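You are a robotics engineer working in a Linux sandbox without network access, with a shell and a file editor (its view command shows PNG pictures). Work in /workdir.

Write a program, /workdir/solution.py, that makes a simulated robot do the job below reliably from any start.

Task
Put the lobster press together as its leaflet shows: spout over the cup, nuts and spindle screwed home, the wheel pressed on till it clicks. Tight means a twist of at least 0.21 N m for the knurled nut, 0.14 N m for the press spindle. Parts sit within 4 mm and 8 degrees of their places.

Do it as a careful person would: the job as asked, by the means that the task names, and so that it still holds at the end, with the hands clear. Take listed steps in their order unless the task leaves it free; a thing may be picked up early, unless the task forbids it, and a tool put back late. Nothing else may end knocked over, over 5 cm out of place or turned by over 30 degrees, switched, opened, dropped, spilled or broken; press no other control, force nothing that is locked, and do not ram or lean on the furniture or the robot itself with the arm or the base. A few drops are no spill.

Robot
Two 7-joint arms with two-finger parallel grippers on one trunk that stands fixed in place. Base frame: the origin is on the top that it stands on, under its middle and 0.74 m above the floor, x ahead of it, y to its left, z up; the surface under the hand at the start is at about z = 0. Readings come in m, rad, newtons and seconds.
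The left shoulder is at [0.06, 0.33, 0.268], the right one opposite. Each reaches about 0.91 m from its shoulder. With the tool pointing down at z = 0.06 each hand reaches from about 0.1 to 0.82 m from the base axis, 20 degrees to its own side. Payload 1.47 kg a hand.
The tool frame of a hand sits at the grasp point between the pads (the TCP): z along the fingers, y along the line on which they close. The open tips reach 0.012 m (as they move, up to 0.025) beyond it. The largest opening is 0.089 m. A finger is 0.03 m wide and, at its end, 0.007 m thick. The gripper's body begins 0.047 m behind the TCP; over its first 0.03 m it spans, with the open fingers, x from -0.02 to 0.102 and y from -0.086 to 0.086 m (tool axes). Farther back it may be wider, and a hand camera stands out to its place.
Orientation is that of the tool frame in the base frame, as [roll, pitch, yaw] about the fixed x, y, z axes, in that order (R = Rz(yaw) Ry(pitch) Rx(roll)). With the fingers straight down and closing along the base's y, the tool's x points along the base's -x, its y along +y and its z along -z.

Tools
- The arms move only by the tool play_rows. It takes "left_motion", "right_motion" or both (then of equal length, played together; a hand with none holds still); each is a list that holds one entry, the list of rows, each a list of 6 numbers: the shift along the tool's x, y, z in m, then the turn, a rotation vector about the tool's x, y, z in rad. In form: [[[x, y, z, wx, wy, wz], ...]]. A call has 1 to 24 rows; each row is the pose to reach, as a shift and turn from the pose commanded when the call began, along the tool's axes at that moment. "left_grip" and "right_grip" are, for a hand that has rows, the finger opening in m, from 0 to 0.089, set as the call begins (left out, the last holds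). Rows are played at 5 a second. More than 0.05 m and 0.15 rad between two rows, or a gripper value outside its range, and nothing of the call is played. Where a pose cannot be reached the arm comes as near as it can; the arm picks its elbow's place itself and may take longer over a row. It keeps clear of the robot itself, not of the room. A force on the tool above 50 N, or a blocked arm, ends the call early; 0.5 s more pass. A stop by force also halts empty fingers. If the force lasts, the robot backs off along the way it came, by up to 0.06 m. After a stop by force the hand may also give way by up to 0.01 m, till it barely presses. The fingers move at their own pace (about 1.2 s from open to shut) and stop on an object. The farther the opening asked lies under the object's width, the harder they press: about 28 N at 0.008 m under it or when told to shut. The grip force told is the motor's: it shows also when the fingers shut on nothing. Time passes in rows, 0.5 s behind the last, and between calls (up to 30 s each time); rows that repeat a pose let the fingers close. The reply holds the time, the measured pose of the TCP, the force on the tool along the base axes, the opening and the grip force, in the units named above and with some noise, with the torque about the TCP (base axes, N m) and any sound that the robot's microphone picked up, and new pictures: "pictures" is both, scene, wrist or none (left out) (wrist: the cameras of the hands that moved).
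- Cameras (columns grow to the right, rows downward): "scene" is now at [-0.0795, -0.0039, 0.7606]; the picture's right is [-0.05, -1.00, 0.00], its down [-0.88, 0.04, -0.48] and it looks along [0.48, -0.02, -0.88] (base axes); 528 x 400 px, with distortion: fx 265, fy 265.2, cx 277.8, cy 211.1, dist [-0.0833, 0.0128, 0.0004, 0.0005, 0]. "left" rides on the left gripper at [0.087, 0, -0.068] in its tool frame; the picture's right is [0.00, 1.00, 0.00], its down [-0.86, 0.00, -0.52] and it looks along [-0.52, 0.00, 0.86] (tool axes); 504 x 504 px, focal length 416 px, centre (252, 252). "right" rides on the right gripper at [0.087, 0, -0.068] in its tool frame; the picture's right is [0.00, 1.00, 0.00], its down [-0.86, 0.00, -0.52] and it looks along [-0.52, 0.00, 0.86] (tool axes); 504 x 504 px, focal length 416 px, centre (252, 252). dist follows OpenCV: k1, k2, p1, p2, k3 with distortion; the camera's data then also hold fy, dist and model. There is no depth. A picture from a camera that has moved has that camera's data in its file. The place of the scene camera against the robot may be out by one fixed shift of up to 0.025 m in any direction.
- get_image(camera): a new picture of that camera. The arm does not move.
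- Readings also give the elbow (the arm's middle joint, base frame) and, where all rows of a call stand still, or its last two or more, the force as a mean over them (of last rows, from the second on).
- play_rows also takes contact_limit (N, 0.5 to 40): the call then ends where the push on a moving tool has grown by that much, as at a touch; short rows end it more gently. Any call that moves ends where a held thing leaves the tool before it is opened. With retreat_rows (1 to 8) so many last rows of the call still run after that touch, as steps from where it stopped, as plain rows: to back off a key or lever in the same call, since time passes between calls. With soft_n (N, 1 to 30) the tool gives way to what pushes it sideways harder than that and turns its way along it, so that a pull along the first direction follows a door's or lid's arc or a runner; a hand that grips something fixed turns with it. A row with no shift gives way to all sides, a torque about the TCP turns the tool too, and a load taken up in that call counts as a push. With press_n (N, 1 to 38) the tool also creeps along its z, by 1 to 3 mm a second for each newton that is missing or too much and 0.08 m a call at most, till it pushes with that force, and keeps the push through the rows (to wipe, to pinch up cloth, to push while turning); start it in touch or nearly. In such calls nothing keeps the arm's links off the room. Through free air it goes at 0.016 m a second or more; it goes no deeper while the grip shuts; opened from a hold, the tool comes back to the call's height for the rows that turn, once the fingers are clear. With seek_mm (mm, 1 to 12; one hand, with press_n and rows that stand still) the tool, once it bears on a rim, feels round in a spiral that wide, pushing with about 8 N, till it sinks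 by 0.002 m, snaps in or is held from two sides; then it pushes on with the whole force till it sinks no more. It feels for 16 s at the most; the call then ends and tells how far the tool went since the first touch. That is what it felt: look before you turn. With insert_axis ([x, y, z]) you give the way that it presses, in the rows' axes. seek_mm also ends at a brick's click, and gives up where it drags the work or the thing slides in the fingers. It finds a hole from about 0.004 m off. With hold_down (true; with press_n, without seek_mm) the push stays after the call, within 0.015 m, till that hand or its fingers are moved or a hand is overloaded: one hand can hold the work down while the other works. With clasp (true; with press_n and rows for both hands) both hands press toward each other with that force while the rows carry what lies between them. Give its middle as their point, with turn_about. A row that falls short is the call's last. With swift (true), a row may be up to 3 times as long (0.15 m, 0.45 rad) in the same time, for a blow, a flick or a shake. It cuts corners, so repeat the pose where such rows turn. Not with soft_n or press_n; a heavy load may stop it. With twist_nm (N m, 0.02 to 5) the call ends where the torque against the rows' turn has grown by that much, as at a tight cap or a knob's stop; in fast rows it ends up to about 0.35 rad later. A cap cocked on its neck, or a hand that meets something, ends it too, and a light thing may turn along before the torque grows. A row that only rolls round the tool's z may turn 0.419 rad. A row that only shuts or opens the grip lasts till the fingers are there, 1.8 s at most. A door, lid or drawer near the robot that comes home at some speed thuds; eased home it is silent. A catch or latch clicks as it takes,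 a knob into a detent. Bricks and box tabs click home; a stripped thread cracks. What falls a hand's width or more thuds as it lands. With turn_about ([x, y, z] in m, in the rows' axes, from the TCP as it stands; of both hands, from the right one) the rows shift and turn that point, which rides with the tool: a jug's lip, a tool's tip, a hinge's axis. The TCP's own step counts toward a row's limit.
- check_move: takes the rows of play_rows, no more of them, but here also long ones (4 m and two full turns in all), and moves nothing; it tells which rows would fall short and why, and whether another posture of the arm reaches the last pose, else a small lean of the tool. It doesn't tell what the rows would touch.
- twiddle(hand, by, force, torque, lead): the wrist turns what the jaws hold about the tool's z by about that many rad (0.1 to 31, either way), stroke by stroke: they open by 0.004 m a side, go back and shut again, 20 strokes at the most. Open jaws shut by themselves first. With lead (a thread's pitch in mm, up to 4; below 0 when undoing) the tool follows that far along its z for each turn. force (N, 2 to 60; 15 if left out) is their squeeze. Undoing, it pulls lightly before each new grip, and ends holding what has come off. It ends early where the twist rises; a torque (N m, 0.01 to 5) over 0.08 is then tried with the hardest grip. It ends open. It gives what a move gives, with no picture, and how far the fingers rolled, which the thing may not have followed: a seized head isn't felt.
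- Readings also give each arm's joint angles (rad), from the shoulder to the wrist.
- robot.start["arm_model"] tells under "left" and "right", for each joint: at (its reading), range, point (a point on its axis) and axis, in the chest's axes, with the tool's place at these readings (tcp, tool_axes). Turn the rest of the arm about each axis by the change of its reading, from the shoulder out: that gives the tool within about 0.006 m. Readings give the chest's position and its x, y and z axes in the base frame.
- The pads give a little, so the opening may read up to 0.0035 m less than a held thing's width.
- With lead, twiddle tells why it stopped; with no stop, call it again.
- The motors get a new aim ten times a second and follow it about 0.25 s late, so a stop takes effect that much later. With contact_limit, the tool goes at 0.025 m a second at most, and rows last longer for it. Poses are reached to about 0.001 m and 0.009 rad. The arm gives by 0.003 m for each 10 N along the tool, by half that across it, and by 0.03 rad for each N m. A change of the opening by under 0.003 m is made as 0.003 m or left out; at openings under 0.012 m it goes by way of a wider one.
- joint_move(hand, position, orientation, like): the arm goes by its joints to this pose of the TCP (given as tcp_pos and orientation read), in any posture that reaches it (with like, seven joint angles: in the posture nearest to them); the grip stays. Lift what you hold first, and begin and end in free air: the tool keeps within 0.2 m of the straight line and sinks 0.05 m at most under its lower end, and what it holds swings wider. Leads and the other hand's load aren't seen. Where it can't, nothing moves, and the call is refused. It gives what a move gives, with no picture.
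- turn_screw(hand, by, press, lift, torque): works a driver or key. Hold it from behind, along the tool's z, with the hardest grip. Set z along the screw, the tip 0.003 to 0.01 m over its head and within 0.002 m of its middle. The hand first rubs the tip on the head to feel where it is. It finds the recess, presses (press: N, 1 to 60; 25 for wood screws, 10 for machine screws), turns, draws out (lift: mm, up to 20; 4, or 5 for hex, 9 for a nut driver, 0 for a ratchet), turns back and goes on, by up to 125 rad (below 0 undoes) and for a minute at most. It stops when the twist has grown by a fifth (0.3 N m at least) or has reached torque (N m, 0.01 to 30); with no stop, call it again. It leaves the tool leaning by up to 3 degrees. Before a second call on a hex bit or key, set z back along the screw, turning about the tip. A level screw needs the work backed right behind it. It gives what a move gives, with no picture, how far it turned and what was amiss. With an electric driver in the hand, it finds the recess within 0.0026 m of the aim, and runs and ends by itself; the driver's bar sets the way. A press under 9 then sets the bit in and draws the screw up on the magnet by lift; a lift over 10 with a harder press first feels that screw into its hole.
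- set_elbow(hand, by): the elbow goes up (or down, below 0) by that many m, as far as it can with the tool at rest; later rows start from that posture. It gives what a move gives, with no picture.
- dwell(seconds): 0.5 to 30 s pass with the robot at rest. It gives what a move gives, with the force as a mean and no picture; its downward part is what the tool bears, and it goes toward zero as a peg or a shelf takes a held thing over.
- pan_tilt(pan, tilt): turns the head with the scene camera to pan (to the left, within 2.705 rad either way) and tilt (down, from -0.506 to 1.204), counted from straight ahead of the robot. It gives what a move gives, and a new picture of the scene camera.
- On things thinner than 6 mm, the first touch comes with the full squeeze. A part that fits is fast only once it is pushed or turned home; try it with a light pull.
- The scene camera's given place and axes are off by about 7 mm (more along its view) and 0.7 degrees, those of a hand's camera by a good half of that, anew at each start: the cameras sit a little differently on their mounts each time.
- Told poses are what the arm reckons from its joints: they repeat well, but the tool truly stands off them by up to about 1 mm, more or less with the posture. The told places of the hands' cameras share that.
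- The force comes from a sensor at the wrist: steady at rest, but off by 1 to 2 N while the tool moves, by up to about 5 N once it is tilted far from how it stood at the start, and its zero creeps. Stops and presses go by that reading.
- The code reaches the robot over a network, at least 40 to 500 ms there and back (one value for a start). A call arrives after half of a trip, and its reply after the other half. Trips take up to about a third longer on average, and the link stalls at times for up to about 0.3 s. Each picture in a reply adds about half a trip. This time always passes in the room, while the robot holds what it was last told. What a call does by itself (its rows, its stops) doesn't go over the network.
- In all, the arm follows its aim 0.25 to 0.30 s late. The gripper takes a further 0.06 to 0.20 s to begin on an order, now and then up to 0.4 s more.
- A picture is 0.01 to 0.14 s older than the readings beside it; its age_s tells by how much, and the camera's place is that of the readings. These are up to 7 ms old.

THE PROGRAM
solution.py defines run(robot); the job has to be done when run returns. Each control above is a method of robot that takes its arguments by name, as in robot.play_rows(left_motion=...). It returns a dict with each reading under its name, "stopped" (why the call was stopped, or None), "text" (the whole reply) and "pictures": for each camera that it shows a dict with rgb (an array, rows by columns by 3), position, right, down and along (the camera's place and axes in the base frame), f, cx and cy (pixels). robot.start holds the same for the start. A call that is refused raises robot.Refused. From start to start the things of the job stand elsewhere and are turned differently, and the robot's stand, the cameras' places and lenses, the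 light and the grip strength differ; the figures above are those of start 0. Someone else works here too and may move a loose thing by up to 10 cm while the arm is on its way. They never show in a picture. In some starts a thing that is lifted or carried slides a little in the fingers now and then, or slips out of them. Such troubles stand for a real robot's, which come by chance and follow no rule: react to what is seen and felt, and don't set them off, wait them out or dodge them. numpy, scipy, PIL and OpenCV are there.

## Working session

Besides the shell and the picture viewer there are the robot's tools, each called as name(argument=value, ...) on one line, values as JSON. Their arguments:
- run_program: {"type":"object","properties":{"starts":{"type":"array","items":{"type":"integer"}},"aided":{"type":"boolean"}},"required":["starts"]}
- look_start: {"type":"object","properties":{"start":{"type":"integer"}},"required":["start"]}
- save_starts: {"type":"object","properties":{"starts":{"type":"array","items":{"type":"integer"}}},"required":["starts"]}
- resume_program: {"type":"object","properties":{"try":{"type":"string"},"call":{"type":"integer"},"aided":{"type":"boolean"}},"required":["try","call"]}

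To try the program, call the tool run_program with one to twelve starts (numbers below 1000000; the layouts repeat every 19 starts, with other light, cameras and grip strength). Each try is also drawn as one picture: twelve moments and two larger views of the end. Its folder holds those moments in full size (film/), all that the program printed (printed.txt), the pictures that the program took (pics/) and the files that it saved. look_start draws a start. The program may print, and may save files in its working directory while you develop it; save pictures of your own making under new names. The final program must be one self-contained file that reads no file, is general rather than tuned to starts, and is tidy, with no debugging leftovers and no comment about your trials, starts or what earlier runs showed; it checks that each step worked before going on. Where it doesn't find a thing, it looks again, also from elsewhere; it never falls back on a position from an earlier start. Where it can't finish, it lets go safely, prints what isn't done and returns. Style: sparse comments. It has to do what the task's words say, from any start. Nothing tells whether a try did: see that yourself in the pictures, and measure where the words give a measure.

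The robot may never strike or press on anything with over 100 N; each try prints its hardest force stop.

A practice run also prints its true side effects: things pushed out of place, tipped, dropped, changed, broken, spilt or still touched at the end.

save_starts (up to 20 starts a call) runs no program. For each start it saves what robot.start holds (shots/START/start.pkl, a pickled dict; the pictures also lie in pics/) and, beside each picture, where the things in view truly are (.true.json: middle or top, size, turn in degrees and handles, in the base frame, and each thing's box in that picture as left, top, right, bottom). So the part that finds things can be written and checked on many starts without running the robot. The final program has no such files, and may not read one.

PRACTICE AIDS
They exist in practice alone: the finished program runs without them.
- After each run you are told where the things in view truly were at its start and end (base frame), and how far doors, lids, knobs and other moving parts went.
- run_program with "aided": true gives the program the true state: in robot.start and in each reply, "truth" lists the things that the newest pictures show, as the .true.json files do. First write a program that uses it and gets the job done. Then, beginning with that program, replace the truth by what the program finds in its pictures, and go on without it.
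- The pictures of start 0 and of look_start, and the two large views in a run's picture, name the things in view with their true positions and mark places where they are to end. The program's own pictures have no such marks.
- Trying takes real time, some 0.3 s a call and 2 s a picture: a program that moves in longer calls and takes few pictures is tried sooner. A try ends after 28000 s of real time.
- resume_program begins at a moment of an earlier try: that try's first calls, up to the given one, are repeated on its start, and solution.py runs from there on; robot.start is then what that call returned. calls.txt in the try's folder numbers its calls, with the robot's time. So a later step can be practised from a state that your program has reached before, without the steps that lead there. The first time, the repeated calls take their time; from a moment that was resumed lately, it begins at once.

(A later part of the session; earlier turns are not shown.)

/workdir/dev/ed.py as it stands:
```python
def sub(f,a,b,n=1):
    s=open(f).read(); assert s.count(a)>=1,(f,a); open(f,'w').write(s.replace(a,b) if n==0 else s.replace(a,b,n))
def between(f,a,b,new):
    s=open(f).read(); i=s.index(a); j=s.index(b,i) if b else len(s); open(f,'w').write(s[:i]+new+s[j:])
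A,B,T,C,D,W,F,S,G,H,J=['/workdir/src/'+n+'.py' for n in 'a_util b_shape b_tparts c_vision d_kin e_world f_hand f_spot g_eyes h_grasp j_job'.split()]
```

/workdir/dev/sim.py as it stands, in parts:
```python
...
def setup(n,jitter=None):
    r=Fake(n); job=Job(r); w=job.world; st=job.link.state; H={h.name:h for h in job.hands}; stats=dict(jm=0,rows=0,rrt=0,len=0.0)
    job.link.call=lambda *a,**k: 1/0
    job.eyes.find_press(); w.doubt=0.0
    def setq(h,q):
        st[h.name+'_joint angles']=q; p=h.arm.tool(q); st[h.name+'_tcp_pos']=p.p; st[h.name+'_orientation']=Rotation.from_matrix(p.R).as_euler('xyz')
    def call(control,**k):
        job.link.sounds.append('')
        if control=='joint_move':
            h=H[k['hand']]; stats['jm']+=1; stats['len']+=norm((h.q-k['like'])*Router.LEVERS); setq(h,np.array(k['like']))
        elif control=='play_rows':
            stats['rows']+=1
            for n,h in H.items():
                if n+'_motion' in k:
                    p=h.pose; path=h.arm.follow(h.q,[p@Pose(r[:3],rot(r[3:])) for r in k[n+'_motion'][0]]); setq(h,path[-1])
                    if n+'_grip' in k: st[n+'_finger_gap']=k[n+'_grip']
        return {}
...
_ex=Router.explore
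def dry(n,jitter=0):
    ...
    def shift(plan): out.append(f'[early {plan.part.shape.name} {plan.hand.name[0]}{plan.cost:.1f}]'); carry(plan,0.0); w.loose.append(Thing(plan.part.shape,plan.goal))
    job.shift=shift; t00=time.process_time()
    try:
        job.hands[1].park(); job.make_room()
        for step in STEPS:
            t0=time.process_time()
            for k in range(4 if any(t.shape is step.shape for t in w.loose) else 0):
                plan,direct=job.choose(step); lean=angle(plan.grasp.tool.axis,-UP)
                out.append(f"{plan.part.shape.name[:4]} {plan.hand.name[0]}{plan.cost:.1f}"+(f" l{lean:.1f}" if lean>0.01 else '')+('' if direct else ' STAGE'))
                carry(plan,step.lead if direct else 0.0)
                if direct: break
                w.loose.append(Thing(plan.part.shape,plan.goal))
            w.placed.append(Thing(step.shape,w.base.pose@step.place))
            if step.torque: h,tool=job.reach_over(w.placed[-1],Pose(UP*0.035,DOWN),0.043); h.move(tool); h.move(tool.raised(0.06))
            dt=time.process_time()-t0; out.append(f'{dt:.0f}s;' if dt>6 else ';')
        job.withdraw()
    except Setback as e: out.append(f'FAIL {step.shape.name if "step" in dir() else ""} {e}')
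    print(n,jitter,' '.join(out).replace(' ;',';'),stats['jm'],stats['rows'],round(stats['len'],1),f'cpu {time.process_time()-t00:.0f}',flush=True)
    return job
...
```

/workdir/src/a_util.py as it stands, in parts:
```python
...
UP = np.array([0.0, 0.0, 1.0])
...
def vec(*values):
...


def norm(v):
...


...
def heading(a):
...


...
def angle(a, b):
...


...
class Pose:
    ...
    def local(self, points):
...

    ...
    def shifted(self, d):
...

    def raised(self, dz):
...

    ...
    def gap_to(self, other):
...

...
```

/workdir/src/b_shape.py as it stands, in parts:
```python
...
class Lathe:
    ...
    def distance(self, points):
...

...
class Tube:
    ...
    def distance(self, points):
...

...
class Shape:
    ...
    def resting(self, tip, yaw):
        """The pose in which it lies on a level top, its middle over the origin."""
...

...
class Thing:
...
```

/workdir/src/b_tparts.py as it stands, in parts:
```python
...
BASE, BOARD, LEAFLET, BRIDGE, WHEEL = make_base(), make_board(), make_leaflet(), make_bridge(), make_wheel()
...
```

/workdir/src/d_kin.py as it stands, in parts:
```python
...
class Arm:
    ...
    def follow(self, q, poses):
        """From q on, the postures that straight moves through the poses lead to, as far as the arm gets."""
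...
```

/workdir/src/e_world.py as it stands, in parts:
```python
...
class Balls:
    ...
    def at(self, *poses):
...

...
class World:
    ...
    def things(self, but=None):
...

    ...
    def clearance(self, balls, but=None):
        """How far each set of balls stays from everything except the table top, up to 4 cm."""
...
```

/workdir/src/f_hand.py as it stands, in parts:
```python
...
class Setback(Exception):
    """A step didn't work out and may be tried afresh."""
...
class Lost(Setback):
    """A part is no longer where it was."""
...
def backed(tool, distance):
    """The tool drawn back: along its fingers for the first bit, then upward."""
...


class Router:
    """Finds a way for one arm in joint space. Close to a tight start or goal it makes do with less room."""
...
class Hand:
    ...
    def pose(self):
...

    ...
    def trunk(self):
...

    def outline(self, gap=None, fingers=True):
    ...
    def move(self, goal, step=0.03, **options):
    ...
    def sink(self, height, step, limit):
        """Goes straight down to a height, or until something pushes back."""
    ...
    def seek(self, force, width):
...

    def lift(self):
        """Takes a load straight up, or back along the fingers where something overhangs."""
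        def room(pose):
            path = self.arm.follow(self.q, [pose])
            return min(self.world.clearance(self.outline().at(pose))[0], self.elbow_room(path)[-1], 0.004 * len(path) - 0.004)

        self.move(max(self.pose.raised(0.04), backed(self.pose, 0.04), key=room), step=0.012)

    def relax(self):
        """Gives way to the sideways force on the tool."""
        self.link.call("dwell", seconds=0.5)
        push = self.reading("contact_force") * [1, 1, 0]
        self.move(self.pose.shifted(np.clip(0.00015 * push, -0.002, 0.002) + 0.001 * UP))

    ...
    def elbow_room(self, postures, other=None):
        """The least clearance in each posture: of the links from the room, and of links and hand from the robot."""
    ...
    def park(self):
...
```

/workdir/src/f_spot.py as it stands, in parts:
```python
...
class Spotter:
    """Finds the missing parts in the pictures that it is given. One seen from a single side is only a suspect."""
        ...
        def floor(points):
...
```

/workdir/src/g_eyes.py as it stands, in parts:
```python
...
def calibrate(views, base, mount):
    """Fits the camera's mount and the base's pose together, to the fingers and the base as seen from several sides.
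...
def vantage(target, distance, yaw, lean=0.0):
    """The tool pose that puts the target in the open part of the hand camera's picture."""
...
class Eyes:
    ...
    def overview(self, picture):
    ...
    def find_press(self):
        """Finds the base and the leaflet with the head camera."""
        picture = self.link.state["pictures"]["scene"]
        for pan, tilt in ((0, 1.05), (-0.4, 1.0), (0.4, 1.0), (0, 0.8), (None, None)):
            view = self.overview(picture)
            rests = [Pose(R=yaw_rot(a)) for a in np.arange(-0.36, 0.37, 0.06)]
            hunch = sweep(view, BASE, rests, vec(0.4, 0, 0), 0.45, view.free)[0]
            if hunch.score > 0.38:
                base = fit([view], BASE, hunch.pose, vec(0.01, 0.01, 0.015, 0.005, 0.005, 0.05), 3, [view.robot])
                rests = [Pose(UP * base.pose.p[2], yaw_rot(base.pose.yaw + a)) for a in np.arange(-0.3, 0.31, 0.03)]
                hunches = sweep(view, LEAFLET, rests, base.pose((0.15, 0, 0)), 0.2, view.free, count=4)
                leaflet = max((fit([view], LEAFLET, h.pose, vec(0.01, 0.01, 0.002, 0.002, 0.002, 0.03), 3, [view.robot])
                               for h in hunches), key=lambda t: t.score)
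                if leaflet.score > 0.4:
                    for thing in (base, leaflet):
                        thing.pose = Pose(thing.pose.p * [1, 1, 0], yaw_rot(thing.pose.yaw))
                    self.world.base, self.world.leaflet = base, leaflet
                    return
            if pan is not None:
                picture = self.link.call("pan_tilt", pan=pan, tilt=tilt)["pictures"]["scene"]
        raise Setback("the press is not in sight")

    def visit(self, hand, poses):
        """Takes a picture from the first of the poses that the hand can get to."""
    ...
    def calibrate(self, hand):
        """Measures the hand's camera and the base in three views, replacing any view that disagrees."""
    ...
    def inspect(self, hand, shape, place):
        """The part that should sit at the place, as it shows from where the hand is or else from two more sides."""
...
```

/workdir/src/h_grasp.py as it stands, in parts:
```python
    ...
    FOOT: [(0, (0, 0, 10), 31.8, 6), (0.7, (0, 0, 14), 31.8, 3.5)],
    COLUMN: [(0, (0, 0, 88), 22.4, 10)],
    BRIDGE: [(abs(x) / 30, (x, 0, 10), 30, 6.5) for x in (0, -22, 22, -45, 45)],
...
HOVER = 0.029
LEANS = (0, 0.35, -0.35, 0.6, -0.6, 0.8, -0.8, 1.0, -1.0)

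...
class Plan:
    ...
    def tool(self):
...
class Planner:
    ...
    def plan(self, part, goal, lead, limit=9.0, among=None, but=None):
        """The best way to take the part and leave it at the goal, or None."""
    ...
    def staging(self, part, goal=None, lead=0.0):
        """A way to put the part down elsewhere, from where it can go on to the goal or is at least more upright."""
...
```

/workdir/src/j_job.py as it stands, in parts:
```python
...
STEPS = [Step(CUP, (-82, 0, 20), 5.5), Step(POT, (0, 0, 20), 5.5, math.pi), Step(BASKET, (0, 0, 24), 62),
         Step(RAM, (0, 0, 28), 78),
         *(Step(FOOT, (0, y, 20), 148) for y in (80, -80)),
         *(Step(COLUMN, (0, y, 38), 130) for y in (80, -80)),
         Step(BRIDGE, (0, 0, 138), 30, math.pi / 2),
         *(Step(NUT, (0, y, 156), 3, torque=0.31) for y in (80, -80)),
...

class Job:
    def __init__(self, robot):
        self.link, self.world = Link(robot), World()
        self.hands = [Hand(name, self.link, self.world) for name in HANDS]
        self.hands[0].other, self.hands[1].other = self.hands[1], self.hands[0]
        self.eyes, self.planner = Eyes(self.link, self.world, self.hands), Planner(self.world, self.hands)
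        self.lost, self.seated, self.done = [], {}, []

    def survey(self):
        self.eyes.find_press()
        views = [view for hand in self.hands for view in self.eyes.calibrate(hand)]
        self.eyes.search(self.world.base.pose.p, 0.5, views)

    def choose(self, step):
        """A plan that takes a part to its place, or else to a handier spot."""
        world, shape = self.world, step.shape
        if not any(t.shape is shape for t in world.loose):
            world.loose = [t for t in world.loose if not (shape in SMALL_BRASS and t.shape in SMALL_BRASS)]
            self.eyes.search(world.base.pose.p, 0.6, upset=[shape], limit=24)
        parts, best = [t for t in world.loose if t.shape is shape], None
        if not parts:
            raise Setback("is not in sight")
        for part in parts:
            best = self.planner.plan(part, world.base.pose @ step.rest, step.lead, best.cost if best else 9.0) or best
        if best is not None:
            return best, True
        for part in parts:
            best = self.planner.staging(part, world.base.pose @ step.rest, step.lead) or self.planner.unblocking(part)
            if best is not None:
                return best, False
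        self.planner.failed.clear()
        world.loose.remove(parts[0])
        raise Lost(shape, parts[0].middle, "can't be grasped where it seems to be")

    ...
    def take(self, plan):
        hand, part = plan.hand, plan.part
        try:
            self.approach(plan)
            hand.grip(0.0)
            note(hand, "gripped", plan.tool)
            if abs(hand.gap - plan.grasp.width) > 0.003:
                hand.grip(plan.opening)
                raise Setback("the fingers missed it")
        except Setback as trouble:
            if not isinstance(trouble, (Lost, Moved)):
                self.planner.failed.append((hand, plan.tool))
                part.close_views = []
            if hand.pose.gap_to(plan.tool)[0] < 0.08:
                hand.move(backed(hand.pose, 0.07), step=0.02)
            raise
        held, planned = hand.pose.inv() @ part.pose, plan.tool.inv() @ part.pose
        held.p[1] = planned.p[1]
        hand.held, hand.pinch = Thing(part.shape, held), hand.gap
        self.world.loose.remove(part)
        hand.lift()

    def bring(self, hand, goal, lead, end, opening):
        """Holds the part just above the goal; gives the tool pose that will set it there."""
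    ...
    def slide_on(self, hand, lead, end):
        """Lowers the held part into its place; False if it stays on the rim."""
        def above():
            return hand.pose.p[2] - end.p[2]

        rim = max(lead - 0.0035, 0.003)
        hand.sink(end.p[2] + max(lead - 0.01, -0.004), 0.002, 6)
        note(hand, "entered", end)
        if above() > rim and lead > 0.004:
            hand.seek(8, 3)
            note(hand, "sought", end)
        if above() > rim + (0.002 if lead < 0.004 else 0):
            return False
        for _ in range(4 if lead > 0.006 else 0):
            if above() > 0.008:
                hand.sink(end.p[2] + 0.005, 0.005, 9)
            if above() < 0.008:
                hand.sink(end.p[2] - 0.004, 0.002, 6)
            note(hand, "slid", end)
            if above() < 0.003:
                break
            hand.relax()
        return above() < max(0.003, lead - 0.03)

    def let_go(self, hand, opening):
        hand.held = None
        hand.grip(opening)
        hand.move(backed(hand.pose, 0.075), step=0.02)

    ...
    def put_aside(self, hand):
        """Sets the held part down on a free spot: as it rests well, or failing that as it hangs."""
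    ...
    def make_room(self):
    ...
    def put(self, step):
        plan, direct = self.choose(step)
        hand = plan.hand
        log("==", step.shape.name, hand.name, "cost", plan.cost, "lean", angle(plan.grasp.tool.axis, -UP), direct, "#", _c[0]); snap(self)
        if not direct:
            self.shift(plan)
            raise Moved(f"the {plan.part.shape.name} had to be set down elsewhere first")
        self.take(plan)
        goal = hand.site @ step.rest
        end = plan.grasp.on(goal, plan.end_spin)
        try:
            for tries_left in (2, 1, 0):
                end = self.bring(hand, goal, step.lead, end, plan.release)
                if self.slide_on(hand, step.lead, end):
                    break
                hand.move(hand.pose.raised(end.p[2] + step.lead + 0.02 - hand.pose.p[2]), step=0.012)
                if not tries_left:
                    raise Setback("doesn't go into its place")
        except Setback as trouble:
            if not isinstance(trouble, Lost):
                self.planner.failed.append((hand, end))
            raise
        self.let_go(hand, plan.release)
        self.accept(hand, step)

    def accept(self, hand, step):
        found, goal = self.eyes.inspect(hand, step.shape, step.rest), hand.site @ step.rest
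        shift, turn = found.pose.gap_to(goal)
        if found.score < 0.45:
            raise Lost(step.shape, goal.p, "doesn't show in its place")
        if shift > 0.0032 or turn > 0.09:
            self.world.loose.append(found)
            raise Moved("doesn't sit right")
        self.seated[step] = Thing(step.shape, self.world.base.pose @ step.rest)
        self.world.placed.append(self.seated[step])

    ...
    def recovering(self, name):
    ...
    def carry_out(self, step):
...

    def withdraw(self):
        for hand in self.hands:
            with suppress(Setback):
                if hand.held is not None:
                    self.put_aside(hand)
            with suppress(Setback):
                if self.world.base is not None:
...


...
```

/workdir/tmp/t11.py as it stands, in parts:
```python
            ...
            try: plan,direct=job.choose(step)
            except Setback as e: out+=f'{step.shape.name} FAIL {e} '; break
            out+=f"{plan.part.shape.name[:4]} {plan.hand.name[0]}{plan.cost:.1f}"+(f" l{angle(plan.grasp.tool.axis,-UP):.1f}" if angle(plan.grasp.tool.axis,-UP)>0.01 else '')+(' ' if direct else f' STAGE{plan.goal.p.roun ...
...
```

```bash
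cd /workdir && python - <<'E'
exec(open('dev/ed.py').read())
# slide_on with seek
between(J,"        for _ in range(4 if lead > 0.006 else 0):","    def let_go(","""        for free_it in (lambda: hand.seek(10, 2), hand.relax) * 2 * (lead > 0.006):
            if above() > 0.008:
                hand.sink(end.p[2] + 0.005, 0.005, 9)
            if above() < 0.008:
                hand.sink(end.p[2] - 0.004, 0.002, 6)
            note(hand, "slid", end)
            if above() < 0.003:
                break
            free_it()
            note(hand, "freed", end)
        return above() < max(0.003, lead - 0.03)

""")
# choose: a part that is already on the place
sub(J,"""        parts, best = [t for t in world.loose if t.shape is shape], None
        if not parts:
            raise Setback("is not in sight")
        for part in parts:
            best = self.planner.plan(part, world.base.pose @ step.rest, step.lead, best.cost if best else 9.0) or best
""","""        parts, goal, best = [t for t in world.loose if t.shape is shape], world.base.pose @ step.rest, None
        parts = [t for t in parts if norm((t.pose.p - goal.p)[:2]) < 0.03] or parts
        if not parts:
            raise Setback("is not in sight")
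        for part in parts:
            best = self.planner.plan(part, goal, step.lead, best.cost if best else 9.0) or best
""")
sub(J,"self.planner.staging(part, world.base.pose @ step.rest, step.lead)","self.planner.staging(part, goal, step.lead)")
between(J,"""        try:
            for tries_left in (2, 1, 0):""","    def accept(","""        try:
            self.insert(hand, goal, step.lead, end, plan.release)
        except Lost as lost:
            if norm((lost.near - goal.p)[:2]) > 0.015:
                raise
        except Setback:
            self.planner.failed.append((hand, end))
            raise
        self.let_go(hand, plan.release)
        self.accept(hand, step)

""")
sub(J,"    def let_go(self, hand, opening):","""    def insert(self, hand, goal, lead, end, opening):
        for _ in range(3):
            end = self.bring(hand, goal, lead, end, opening)
            if self.slide_on(hand, lead, end):
                return
            hand.move(hand.pose.raised(end.p[2] + lead + 0.02 - hand.pose.p[2]), step=0.012)
        raise Setback("doesn't go into its place")

    def let_go(self, hand, opening):""")
between(F,"    def lift(self):","    def relax(self):",'''    def lift(self):
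        """Takes a load straight up till it is free, or back along the fingers where something overhangs."""
        def room(pose):
            path = self.arm.follow(self.q, [pose])
            return min(self.world.clearance(self.outline().at(pose))[0], self.elbow_room(path)[-1], 0.004 * len(path) - 0.004)

        self.move(max(self.pose.raised(0.04), backed(self.pose, 0.04), key=room), step=0.012)
        for _ in range(4):
            if self.world.base.distance(self.pose(self.held.dots)).min() < 0.004:
                self.move(self.pose.raised(0.04), step=0.012)

''')
# survey retries, last resort, review
between(J,"    def survey(self):","    def choose(",'''    def survey(self):
        for _ in range(3):
            with self.recovering("bench"):
                self.eyes.find_press()
                views = [view for hand in self.hands for view in self.eyes.calibrate(hand)]
                return self.eyes.search(self.world.base.pose.p, 0.5, views)
        raise Setback("the bench could not be surveyed")

''')
sub(J,"        except Setback as trouble:\n            if isinstance(trouble, Lost):\n                name","        except (Setback, ValueError, IndexError) as trouble:\n            if isinstance(trouble, Lost):\n                name")
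between(J,"    def withdraw(self):",None,'''    def review(self):
        """A last look at the two parts that nothing holds in place."""
        hand = min(self.hands, key=lambda h: h.parked)
        target = hand.site((-0.05, 0, 0.05))
        yaws = hand.site.yaw + vec(0, 0.5, -0.5, 1, -1, 1.5, -1.5) + hand.arm.side * 0.4
        self.eyes.visit(hand, [vantage(target, d, yaw, 0.3) for yaw in yaws for d in (0.33, 0.4)])
        for step in STEPS[:2]:
            if not sits_right(self.eyes.inspect(hand, step.shape, step.place), hand.site @ step.place):
                self.done.remove(step)

    def withdraw(self):
        """Leaves both hands empty and clear of the press."""
        for hand in self.hands:
            with self.recovering("last part"):
                if hand.held is not None:
                    self.put_aside(hand)
            with self.recovering("last part"):
                if hand.held is not None:
                    hand.sink(0.0, 0.005, 4)
                    self.let_go(hand, hand.pinch + 0.014)
            with self.recovering(f"{hand.name} arm"):
                if self.world.base is not None:
                    hand.park()


def run(robot):
    job = Job(robot)
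    try:
        job.survey()
        job.make_room()
        for step in STEPS:
            job.carry_out(step)
        with job.recovering("press"):
            job.review()
    except Setback as trouble:
        print(f"Giving up: {trouble}.")
    finally:
        job.withdraw()
    left = [step.shape.name for step in STEPS if step not in job.done]
    print("Not done: " + ", ".join(left) + "." if left else "The press is put together.")
''')
sub(J,"""        shift, turn = found.pose.gap_to(goal)
        if found.score < 0.45:""","""        if found.score < 0.45:""")
sub(J,"        if shift > 0.0032 or turn > 0.09:\n","        if not sits_right(found, goal):\n")
sub(J,"class Job:",'''def sits_right(found, goal):
    shift, turn = found.pose.gap_to(goal)
    return found.score > 0.45 and shift < 0.0032 and turn < 0.09


class Job:''')
sub(G,"""        picture = self.link.state["pictures"]["scene"]
        for pan, tilt in ((0, 1.05), (-0.4, 1.0), (0.4, 1.0), (0, 0.8), (None, None)):
            view = self.overview(picture)
""","""        for pan, tilt in ((None, None), (0, 1.05), (-0.4, 1.0), (0.4, 1.0), (0, 0.8)):
            reply = self.link.call("pan_tilt", pan=pan, tilt=tilt) if tilt else self.link.call("get_image", camera="scene")
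            view = self.overview(reply["pictures"]["scene"])
""")
sub(G,"""                    self.world.base, self.world.leaflet = base, leaflet
                    return
            if pan is not None:
                picture = self.link.call("pan_tilt", pan=pan, tilt=tilt)["pictures"]["scene"]
""","""                    self.world.base, self.world.leaflet, self.world.doubt = base, leaflet, 0.03
                    return
""")
E
cat > dev/sim2.py <<'E'
# runs the real Job flow on a kinematic stand-in, with drops and moves: sim2.py layout[.seed[.shape.tip]] ...
import sys; _args=sys.argv[1:]; sys.argv=sys.argv[:1]
exec(open('/workdir/dev/sim.py').read().replace("job.link.call=lambda *a,**k: 1/0","job.link.call=lambda *a,**k: {'pictures':r.pics}"))
note=lambda *a,**k:None
def free_pose(job,shape,tip,near,r0,r1,rng,yaw=None):
    w=job.world; sp=Spotter(w)
    for k in range(400):
        p=near*[1,1,0]+rng.uniform(r0,r1+k*0.0005)*heading(rng.uniform(0,7))
        c=Thing(shape,shape.resting(tip,rng.uniform(0,7)).shifted(p)); f=w.floor(c.dots)
        if np.ptp(f)==0 and f[0]<0.015 and min(h.trunk().distance(c.dots).min() for h in job.hands)>0.01:
            c.pose=c.pose.raised(f[0])
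            if min(t.distance(c.dots+0.001*UP).min() for t in w.things() if t.shape is not BOARD)>0.002 and w.board.distance(c.dots+0.002*UP).min()>0: return c
def flow(n,seed=0,dshape=None,dtip=None):
    job,stats=setup(n); w=job.world; out=[]; rng=np.random.default_rng([n,seed]); st=job.link.state; hidden=[]; E=job.eyes
    global print
    say=_print
    def print(*a): out.append('!'+str(a[0])[4:60])
    def ex(self,*a):
        r=_ex(self,*a)
        if r is None: out.append('<rrt fail>')
        return r
    Router.explore=ex
    call0=job.link.call
    def call(control,**k):
        call0(control,**k)
        if k.get('press_n',0)>15: job.link.sounds.append('click')
        for h in job.hands:
            if k.get(h.name+'_grip')==0.0: st[h.name+'_finger_gap']=width[0]
        return {'stopped':'torque'} if control=='twiddle' else {}
    job.link.call=call; width=[0.0]
    moves=set(rng.choice(13,2)) if seed else set(); drops=set(rng.choice(13,2)) if seed and not dshape else set(); count=[0]; dd=[dshape]
    ap=job.approach
    def approach(plan):
        width[0]=plan.grasp.width; lean=angle(plan.tool.axis,-UP)
        out.append(f"{plan.part.shape.name[:4]} {plan.hand.name[0]}{plan.cost:.1f}"+(f" l{lean:.1f}" if lean>0.01 else '')); ap(plan)
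    job.approach=approach
    def confirm(part,view):
        if count[0] in moves:
            moves.discard(count[0]); w.loose.remove(part); c=free_pose(job,part.shape,round(math.degrees(part.tilt)) if part.tilt>1 else 0,part.middle,0.06,0.1,rng); w.loose.append(part); hidden.append(c); return False
        return True
    E.confirm=confirm; E.check_hold=lambda h:None; E.inspect=lambda h,s,p:Thing(s,h.site@p,0.8); Hand.look=lambda s:None
    def search(*a,**k): w.loose+=hidden; hidden.clear()
    E.search=search
    for h in job.hands:
        def lift(h=h):
            Hand.lift(h); count[0]+=1; s=h.held.shape
            if count[0]-1 in drops or dd[0]==s.name:
                dd[0]=None; tip=rng.choice([0,*s.tips]) if dtip is None else int(dtip); p=h.pose(h.held.middle); h.held=None
                c=free_pose(job,s,tip,p,0,0.1,rng); hidden.append(c); raise Lost(s,p,f'DROP{tip} {(w.base.pose.local(c.middle)*1000).round()[:2]}')
        h.lift=lift
    def slide_on(hand,lead,end):
        if hand.move(end): out.append('SHORT'); return False
        return True
    job.slide_on=slide_on; t00=time.process_time(); res='ok'
    try:
        job.hands[1].park(); job.make_room()
        for step in STEPS:
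            t0=time.process_time(); k=len(out); job.carry_out(step); dt=time.process_time()-t0; width[0]=0.0
            if len(out)==k+1 and dt<8 and float(out[-1].split()[1][1:])<4.5: out.pop()
            else: out.append(f'{dt:.0f}s;')
        job.review(); job.withdraw()
    except Setback as e: res=f'FAIL {e}'
    o=[x for i,x in enumerate(out) if i<2 or x not in out[max(0,i-2):i]]
    say(n,seed,res,'|',' '.join(o)[-900:],f'| cpu {time.process_time()-t00:.0f}',flush=True); print=say
    return job
for a in _args:
    a=a.split('.'); job=flow(int(a[0]),*map(int,a[1:2]),*a[2:])
E
(timeout 560 python dev/sim2.py 0 2 4 6 8 10 12 14 16 18 > tmp/o1.txt 2>&1 &) ; timeout 560 python dev/sim2.py 1 3 5 7 9 11 13 15 17; sleep 20; cat tmp/o1.txt
```

```text
1 0 FAIL the nut could not be put in place | !nut: can't be grasped where it seems to be. !nut: is not in sight. | cpu 32
3 0 ok |  | cpu 20
5 0 ok | foot r0.4 l0.3 !foot: the foot had to be set down elsewhere first. foot r3.3 l0.6 9s; | cpu 30
7 0 ok |  | cpu 12
9 0 ok | foot l5.1 l0.4 | cpu 26
11 0 ok |  | cpu 23
13 0 ok | brid l1.0 <rrt fail> !bridge: there is no clear way for the arm. brid l1.0 3s; | cpu 28
15 0 ok |  | cpu 19
17 0 ok | brid r6.6 l0.8 | cpu 26
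0 0 ok |  | cpu 18
2 0 ok | nut r2.0 foot r0.8 !foot: the foot had to be set down elsewhere first. foot r3.3 l0.6 9s; | cpu 31
4 0 ok |  | cpu 25
6 0 FAIL the nut could not be put in place | foot r2.5 !foot: the foot had to be set down elsewhere first. foot l3.5 l0.6 9s; !nut: is not in sight. | cpu 21
8 0 ok | foot l3.1 spin l4.8 l0.7 !spindle: the spindle had to be set down elsewhere first. spin l2.8 l0.5 9s; | cpu 34
10 0 ok | foot l0.4 !foot: the foot had to be set down elsewhere first. foot l3.2 l0.6 8s; | cpu 20
12 0 ok | foot r5.0 l0.6 SHORT !foot: doesn't go into its place. foot l6.7 l0.6 6s; | cpu 32
14 0 ok | foot r1.9 !foot: the foot had to be set down elsewhere first. foot r3.4 l0.6 10s; | cpu 29
```

```bash
cd /workdir && cat tmp/o1.txt | tail -2; (timeout 570 python dev/sim2.py 0.1.cup.89 3.1.cup.180 7.1.cup.89 15.1.cup.180 4.1.pot.89 11.1.pot.89 0.1.basket.89 3.1.basket.180 7.1.basket.89 15.1.basket.180 > tmp/o1.txt 2>&1 &) ; timeout 570 python dev/sim2.py 0.1.ram.104 3.1.ram.180 7.1.ram.104 15.1.column.90 4.1.column.90 11.1.foot.90 0.1.nut.90 3.1.nut.140 7.1.spindle.122 15.1.spindle.180 4.1.spindle.74; sleep 5; cat tmp/o1.txt
```

```text
14 0 ok | foot r1.9 !foot: the foot had to be set down elsewhere first. foot r3.4 l0.6 10s; | cpu 29
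16 0 ok | foot r3.9 l0.3 !foot: the foot had to be set down elsewhere first. foot l3.4 l0.6 8s; | cpu 28
0 1 ok | ram l1.2 !ram: DROP104 [-64. 302.]. ram l2.1 l0.5 !ram: the ram had to be set down elsewhere first. ram l5.6 l1.0 9s; foot l3.4 l0.6 !foot: is no longer where it was. foot r3.5 l0.8 7s; nut r0.3 !nut: is no longer where it was. nut l0.3 1s; | cpu 30
3 1 ok | ram l1.1 !ram: is no longer where it was. ram r1.4 !ram: DROP180 [-85. 268.]. ram l2.1 l0.8 !ram: the ram had to be set down elsewhere first. ram l5.9 l1.0 8s; nut r0.8 !nut: is no longer where it was. nut l0.9 1s; | cpu 28
7 1 ok | ram l0.5 !ram: DROP104 [-49. 401.]. ram l4.3 l1.0 2s; nut l0.4 !nut: is no longer where it was. nut l0.1 1s; nut l1.5 l0.4 !nut: is no longer where it was. nut r2.6 l0.3 9s; | cpu 22
15 1 FAIL the column could not be put in place | foot l3.2 l0.8 !foot: is no longer where it was. foot r3.6 l0.6 7s; colu r0.3 l0.0 !column: DROP90 [  15. -218.]. colu r0.5 1s; !column: can't be grasped where it seems to be. !column: is not in sight. | cpu 19
4 1 ok | foot r3.7 l0.8 !foot: is no longer where it was. foot r3.3 l0.6 4s; colu r0.3 !column: DROP90 [ -25. -229.]. colu r0.2 1s; colu r4.6 l1.0 2s; spin r0.3 !spindle: is no longer where it was. spin l0.7 1s; | cpu 28
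11 1 ok | bask l0.4 !basket: is no longer where it was. bask l0.5 0s; foot l3.4 l0.6 !foot: is no longer where it was. !foot: DROP90 [-149.   -6.]. foot r3.6 l0.6 11s; foot l4.9 l0.6 !foot: the foot had to be set down elsewhere first. foot l3.4 l1.0 11s; | cpu 43
0 1 ok | colu r0.3 !column: is no longer where it was. 3s; nut r0.3 !nut: DROP90 [ 164. -271.]. nut l0.4 1s; nut r3.3 l0.6 !nut: is no longer where it was. nut r3.1 l0.6 4s; | cpu 24
3 1 ok | ram l1.1 !ram: is no longer where it was. ram r1.4 1s; nut r0.2 !nut: DROP140 [  70. -437.]. nut r0.8 2s; nut r2.8 l0.3 !nut: the nut had to be set down elsewhere first. nut r3.3 l0.6 !nut: is no longer where it was. !nut: the nut had to be set down elsewhere first. nut r4.7 l0.8 36s; | cpu 58
7 1 ok | nut l0.1 !nut: is no longer where it was. nut l0.2 1s; spin r0.2 !spindle: is no longer where it was. spin r0.1 !spindle: DROP122 [-115. -464.]. spin r3.4 l0.3 !spindle: the spindle had to be set down elsewhere first. spin r2.8 l0.3 6s; | cpu 19
15 1 ok | foot l3.2 l0.8 !foot: is no longer where it was. foot r3.6 l0.6 8s; nut l0.5 !nut: is no longer where it was. nut r0.6 1s; spin l0.5 !spindle: DROP180 [-264. -187.]. spin l4.2 l0.8 !spindle: the spindle had to be set down elsewhere first. spin l2.8 l0.3 8s; | cpu 30
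4 1 ok | foot r3.7 l0.8 !foot: is no longer where it was. foot r3.3 l0.6 5s; spin r0.3 !spindle: DROP74 [ -39. -203.]. spin l3.3 l0.3 !spindle: is no longer where it was. spin l4.0 l0.3 4s; | cpu 33
0 1 ok | cup r0.6 !cup: DROP89 [-192.    5.]. cup r2.8 l0.8 2s; foot r3.9 l0.6 !foot: is no longer where it was. 4s; nut l0.4 !nut: is no longer where it was. nut l0.1 1s; | cpu 20
3 1 ok | cup r1.1 !cup: DROP180 [-131.  154.]. cup l4.0 l1.0 !cup: the cup had to be set down elsewhere first. cup l3.6 l0.6 11s; pot l0.6 !pot: is no longer where it was. pot r0.4 1s; nut r0.8 !nut: is no longer where it was. nut l1.1 1s; | cpu 29
7 1 ok | cup r0.8 !cup: DROP89 [-170.  237.]. cup r3.6 l0.6 2s; nut l0.4 !nut: is no longer where it was. nut l0.1 1s; nut l1.5 l0.4 !nut: is no longer where it was. nut r2.6 l0.3 9s; | cpu 22
15 1 ok | cup l0.5 !cup: DROP180 [-147.  -70.]. cup l4.8 l1.0 !cup: the hand met something. cup r4.6 l0.8 !cup: the cup had to be set down elsewhere first. cup r4.5 l0.6 cup r2.7 l0.8 27s; pot l0.2 !pot: is no longer where it was. pot l0.5 1s; colu r0.2 !column: is no longer where it was. colu r0.2 l0.0 3s; | cpu 46
4 1 FAIL the pot could not be put in place | pot l0.5 !pot: DROP89 [-13. 225.]. !pot: can't be grasped where it seems to be. !pot: is not in sight. | cpu 11
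11 1 FAIL the pot could not be put in place | pot l1.2 !pot: DROP89 [-13. 164.]. pot l2.7 l1.1 !pot: is no longer where it was. !pot: can't be grasped where it seems to be. !pot: is not in sight. | cpu 11
0 1 ok | bask l0.4 !basket: DROP89 [121. 324.]. bask l4.6 l1.0 3s; foot r3.8 l0.6 !foot: is no longer where it was. 5s; nut l0.4 !nut: is no longer where it was. nut l0.1 1s; | cpu 23
3 1 ok | bask l0.6 !basket: DROP180 [157. 288.]. bask l2.2 l0.8 !basket: is no longer where it was. bask l2.4 l0.8 !basket: the basket had to be set down elsewhere first. bask l2.9 l0.6 17s; nut r0.8 !nut: is no longer where it was. nut l0.9 1s; | cpu 36
7 1 ok | bask l0.5 !basket: DROP89 [122. 281.]. bask l2.2 l0.7 !basket: the basket had to be set down elsewhere first. bask l3.4 l0.6 12s; brid r1.2 !bridge: is no longer where it was. 0s; nut l0.4 !nut: is no longer where it was. nut l0.1 1s; | cpu 26
15 1 ok | bask l0.4 !basket: DROP180 [ 98. 367.]. bask l2.0 l0.8 !basket: the basket had to be set down elsewhere first. bask l2.9 l0.6 !basket: is no longer where it was. bask l2.9 l1.0 14s; colu r0.2 l0.0 !column: is no longer where it was. colu r0.2 3s; | cpu 36
```

```bash
cd /workdir && python - <<'E'
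exec(open('dev/ed.py').read())
sub(H,"LEANS = (0, 0.35, -0.35, 0.6, -0.6, 0.8, -0.8, 1.0, -1.0)","LEANS = (0, 0.35, -0.35, 0.6, -0.6, 0.8, -0.8, 1.0, -1.0, 1.55, -1.55)")
sub(H,"COLUMN: [(0, (0, 0, 88), 22.4, 10)],","COLUMN: [(0, (0, 0, 88), 22.4, 10), (1.0, (0, 0, 66), 21, 8)],")
E
(timeout 570 python dev/sim2.py 15.1.column.90 1.2.column.90 2.2.column.90 3.2.column.90 5.2.column.90 7.2.column.90 8.2.column.90 9.2.column.90 10.2.column.90 12.2.column.90 > tmp/o1.txt 2>&1 &) ; timeout 570 python dev/sim2.py 13.2 14.2 15.2 16.2 17.2 18.2 0.2 2.2 3.2 4.2 5.2; sleep 5; cat tmp/o1.txt
```

```text
13 2 FAIL the foot could not be put in place | cup l1.0 !cup: is no longer where it was. cup l1.6 1s; foot r3.8 l0.6 !foot: DROP90 [ 215. -310.]. !foot: can't be grasped where it seems to be. !foot: is not in sight. | cpu 20
14 2 ok | ram l1.0 !ram: DROP0 [-65. 300.]. ram l1.3 1s; foot l3.3 l0.6 !foot: DROP0 [-137.  -88.]. foot l3.0 l0.4 !foot: the foot had to be set down elsewhere first. foot l3.4 l0.6 !foot: is no longer where it was. foot l5.0 l0.6 20s; foot l0.6 !foot: is no longer where it was. foot l3.6 l0.6 8s; | cpu 43
15 2 ok | foot l3.2 l0.8 !foot: DROP90 [ -97. -258.]. foot r3.6 l0.6 7s; foot l5.8 l0.8 2s; colu r0.2 l0.0 !column: is no longer where it was. colu r0.2 2s; nut l0.5 !nut: DROP0 [137. -91.]. nut r0.6 !nut: is no longer where it was. nut r0.9 1s; | cpu 21
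16 2 ok | pot l0.2 !pot: is no longer where it was. pot l0.1 1s; bask l1.4 !basket: is no longer where it was. bask l1.1 2s; foot r3.9 l0.3 !foot: the foot had to be set down elsewhere first. foot l3.4 l0.6 7s; colu r0.2 !column: DROP90 [  51. -344.]. colu r5.6 l0.6 2s; nut l2.4 l0.3 !nut: DROP90 [  34. -134.]. nut r4.2 l0.2 !nut: the nut had to be set down elsewhere first. nut l3.0 l0.6 14s; | cpu 42
17 2 ok | brid r6.6 l0.8 bask l0.4 !basket: DROP89 [143. 350.]. bask l3.7 l0.7 2s; foot r3.6 l0.8 !foot: is no longer where it was. foot r3.9 l0.6 4s; colu r0.2 !column: DROP0 [ 87. -77.]. 1s; colu r0.3 !column: is no longer where it was. 0s; | cpu 28
18 2 ok | bask r0.8 !basket: is no longer where it was. 1s; foot r3.3 l0.6 !foot: is no longer where it was. foot r3.2 l0.6 !foot: DROP0 [-190.  -47.]. foot r3.1 l0.6 9s; colu r0.2 !column: DROP90 [   8. -264.]. 1s; colu r7.3 l0.6 2s; | cpu 20
0 2 ok | pot l0.3 !pot: is no longer where it was. 1s; ram l1.2 !ram: DROP0 [-118.  343.]. ram l1.3 1s; foot l3.4 l0.6 !foot: DROP0 [-192.   39.]. foot l3.3 l0.6 6s; nut l0.4 !nut: is no longer where it was. nut l0.6 0s; | cpu 20
2 2 ok | nut r2.0 bask r1.0 !basket: DROP180 [-95. 370.]. bask l2.1 l0.8 !basket: the basket had to be set down elsewhere first. bask l3.4 l0.6 12s; ram l0.3 !ram: is no longer where it was. ram l0.2 0s; foot r0.6 !foot: the foot had to be set down elsewhere first. foot r3.3 l0.6 9s; colu r0.2 !column: DROP0 [ 116. -134.]. !column: is no longer where it was. 1s; | cpu 40
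3 2 ok | cup r1.1 !cup: is no longer where it was. cup r1.5 1s; colu r0.2 !column: DROP0 [  42. -276.]. 5s; brid l0.9 !bridge: DROP0 [ -20. -263.]. !bridge: is no longer where it was. brid l0.8 1s; | cpu 23
4 2 ok | ram l0.2 !ram: is no longer where it was. ram l0.4 1s; colu r0.2 !column: is no longer where it was. colu r0.3 1s; nut r1.0 !nut: DROP90 [ -37. -397.]. nut r2.9 l0.3 !nut: DROP90 [  42. -211.]. nut l5.1 l0.8 11s; nut l6.4 l0.6 2s; | cpu 31
5 2 ok | ram l0.3 !ram: is no longer where it was. ram l0.2 0s; foot r0.4 l0.3 !foot: DROP90 [ 101. -111.]. foot r3.1 l0.0 !foot: the foot had to be set down elsewhere first. foot r4.6 l1.0 16s; colu r0.2 !column: DROP0 [  -6. -210.]. !column: is no longer where it was. 1s; | cpu 38
15 1 ok | foot l3.2 l0.8 !foot: is no longer where it was. foot r3.6 l0.6 7s; colu r0.3 l0.0 !column: DROP90 [  15. -218.]. colu r0.5 1s; colu r6.2 l0.6 2s; brid l1.9 l0.1 !bridge: is no longer where it was. brid l2.1 l0.6 2s; | cpu 23
1 2 FAIL the column could not be put in place | foot l3.4 l0.6 !foot: is no longer where it was. foot l3.2 l0.6 3s; colu r0.3 !column: DROP90 [ 137. -215.]. colu r0.2 1s; !column: can't be grasped where it seems to be. !column: is not in sight. | cpu 14
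2 2 ok | nut r2.0 foot r0.8 !foot: is no longer where it was. foot r5.4 l0.6 9s; colu r0.2 !column: DROP90 [ -27. -238.]. 1s; colu r6.5 l0.6 2s; nut r0.1 !nut: is no longer where it was. nut r0.0 1s; | cpu 31
3 2 ok | cup r1.1 !cup: is no longer where it was. cup r0.9 1s; colu r0.3 !column: DROP90 [  32. -273.]. colu r0.2 3s; colu r4.8 l0.8 2s; nut r0.2 !nut: is no longer where it was. nut r0.8 2s; | cpu 21
5 2 FAIL the column could not be put in place | ram l0.3 !ram: is no longer where it was. ram r1.6 1s; foot r0.4 l0.3 !foot: the foot had to be set down elsewhere first. foot r3.3 l0.6 8s; colu r0.2 !column: DROP90 [ 119. -167.]. 1s; !column: can't be grasped where it seems to be. !column: is not in sight. | cpu 19
7 2 ok | ram l0.5 !ram: is no longer where it was. ram l0.2 1s; colu r0.3 !column: DROP90 [ -74. -227.]. colu r0.2 1s; colu r5.4 l0.6 2s; | cpu 13
8 2 ok | foot l3.1 !foot: is no longer where it was. foot l3.6 l0.6 foot l3.2 l0.6 3s; colu l0.4 !column: DROP90 [ -20. -223.]. colu r0.3 1s; colu r4.9 l1.0 2s; spin l4.8 l0.7 !spindle: the spindle had to be set down elsewhere first. spin l2.8 l0.5 7s; | cpu 33
9 2 FAIL the column could not be put in place | foot l5.1 l0.4 cup r1.8 !cup: is no longer where it was. cup r0.9 2s; colu r0.3 !column: DROP90 [ 106. -174.]. colu r0.2 !column: is no longer where it was. colu l0.8 3s; !column: can't be grasped where it seems to be. !column: is not in sight. | cpu 19
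10 2 ok | ram l1.6 !ram: is no longer where it was. ram l0.8 1s; foot l0.4 !foot: the foot had to be set down elsewhere first. foot l3.2 l0.6 7s; colu l0.5 !column: DROP90 [ 103. -177.]. colu l0.6 1s; colu l5.3 l1.0 <rrt fail> !column: there is no clear way for the arm. colu r6.2 l0.8 4s; nut l0.7 !nut: is no longer where it was. nut l0.9 1s; | cpu 24
12 2 FAIL the column could not be put in place | foot r5.0 l0.6 !foot: is no longer where it was. foot r5.3 l0.6 SHORT !foot: doesn't go into its place. foot l6.7 l0.6 7s; colu l0.5 !column: DROP90 [ 121. -182.]. colu l0.6 !column: is no longer where it was. colu l0.7 3s; !column: can't be grasped where it seems to be. !column: is not in sight. | cpu 27
```

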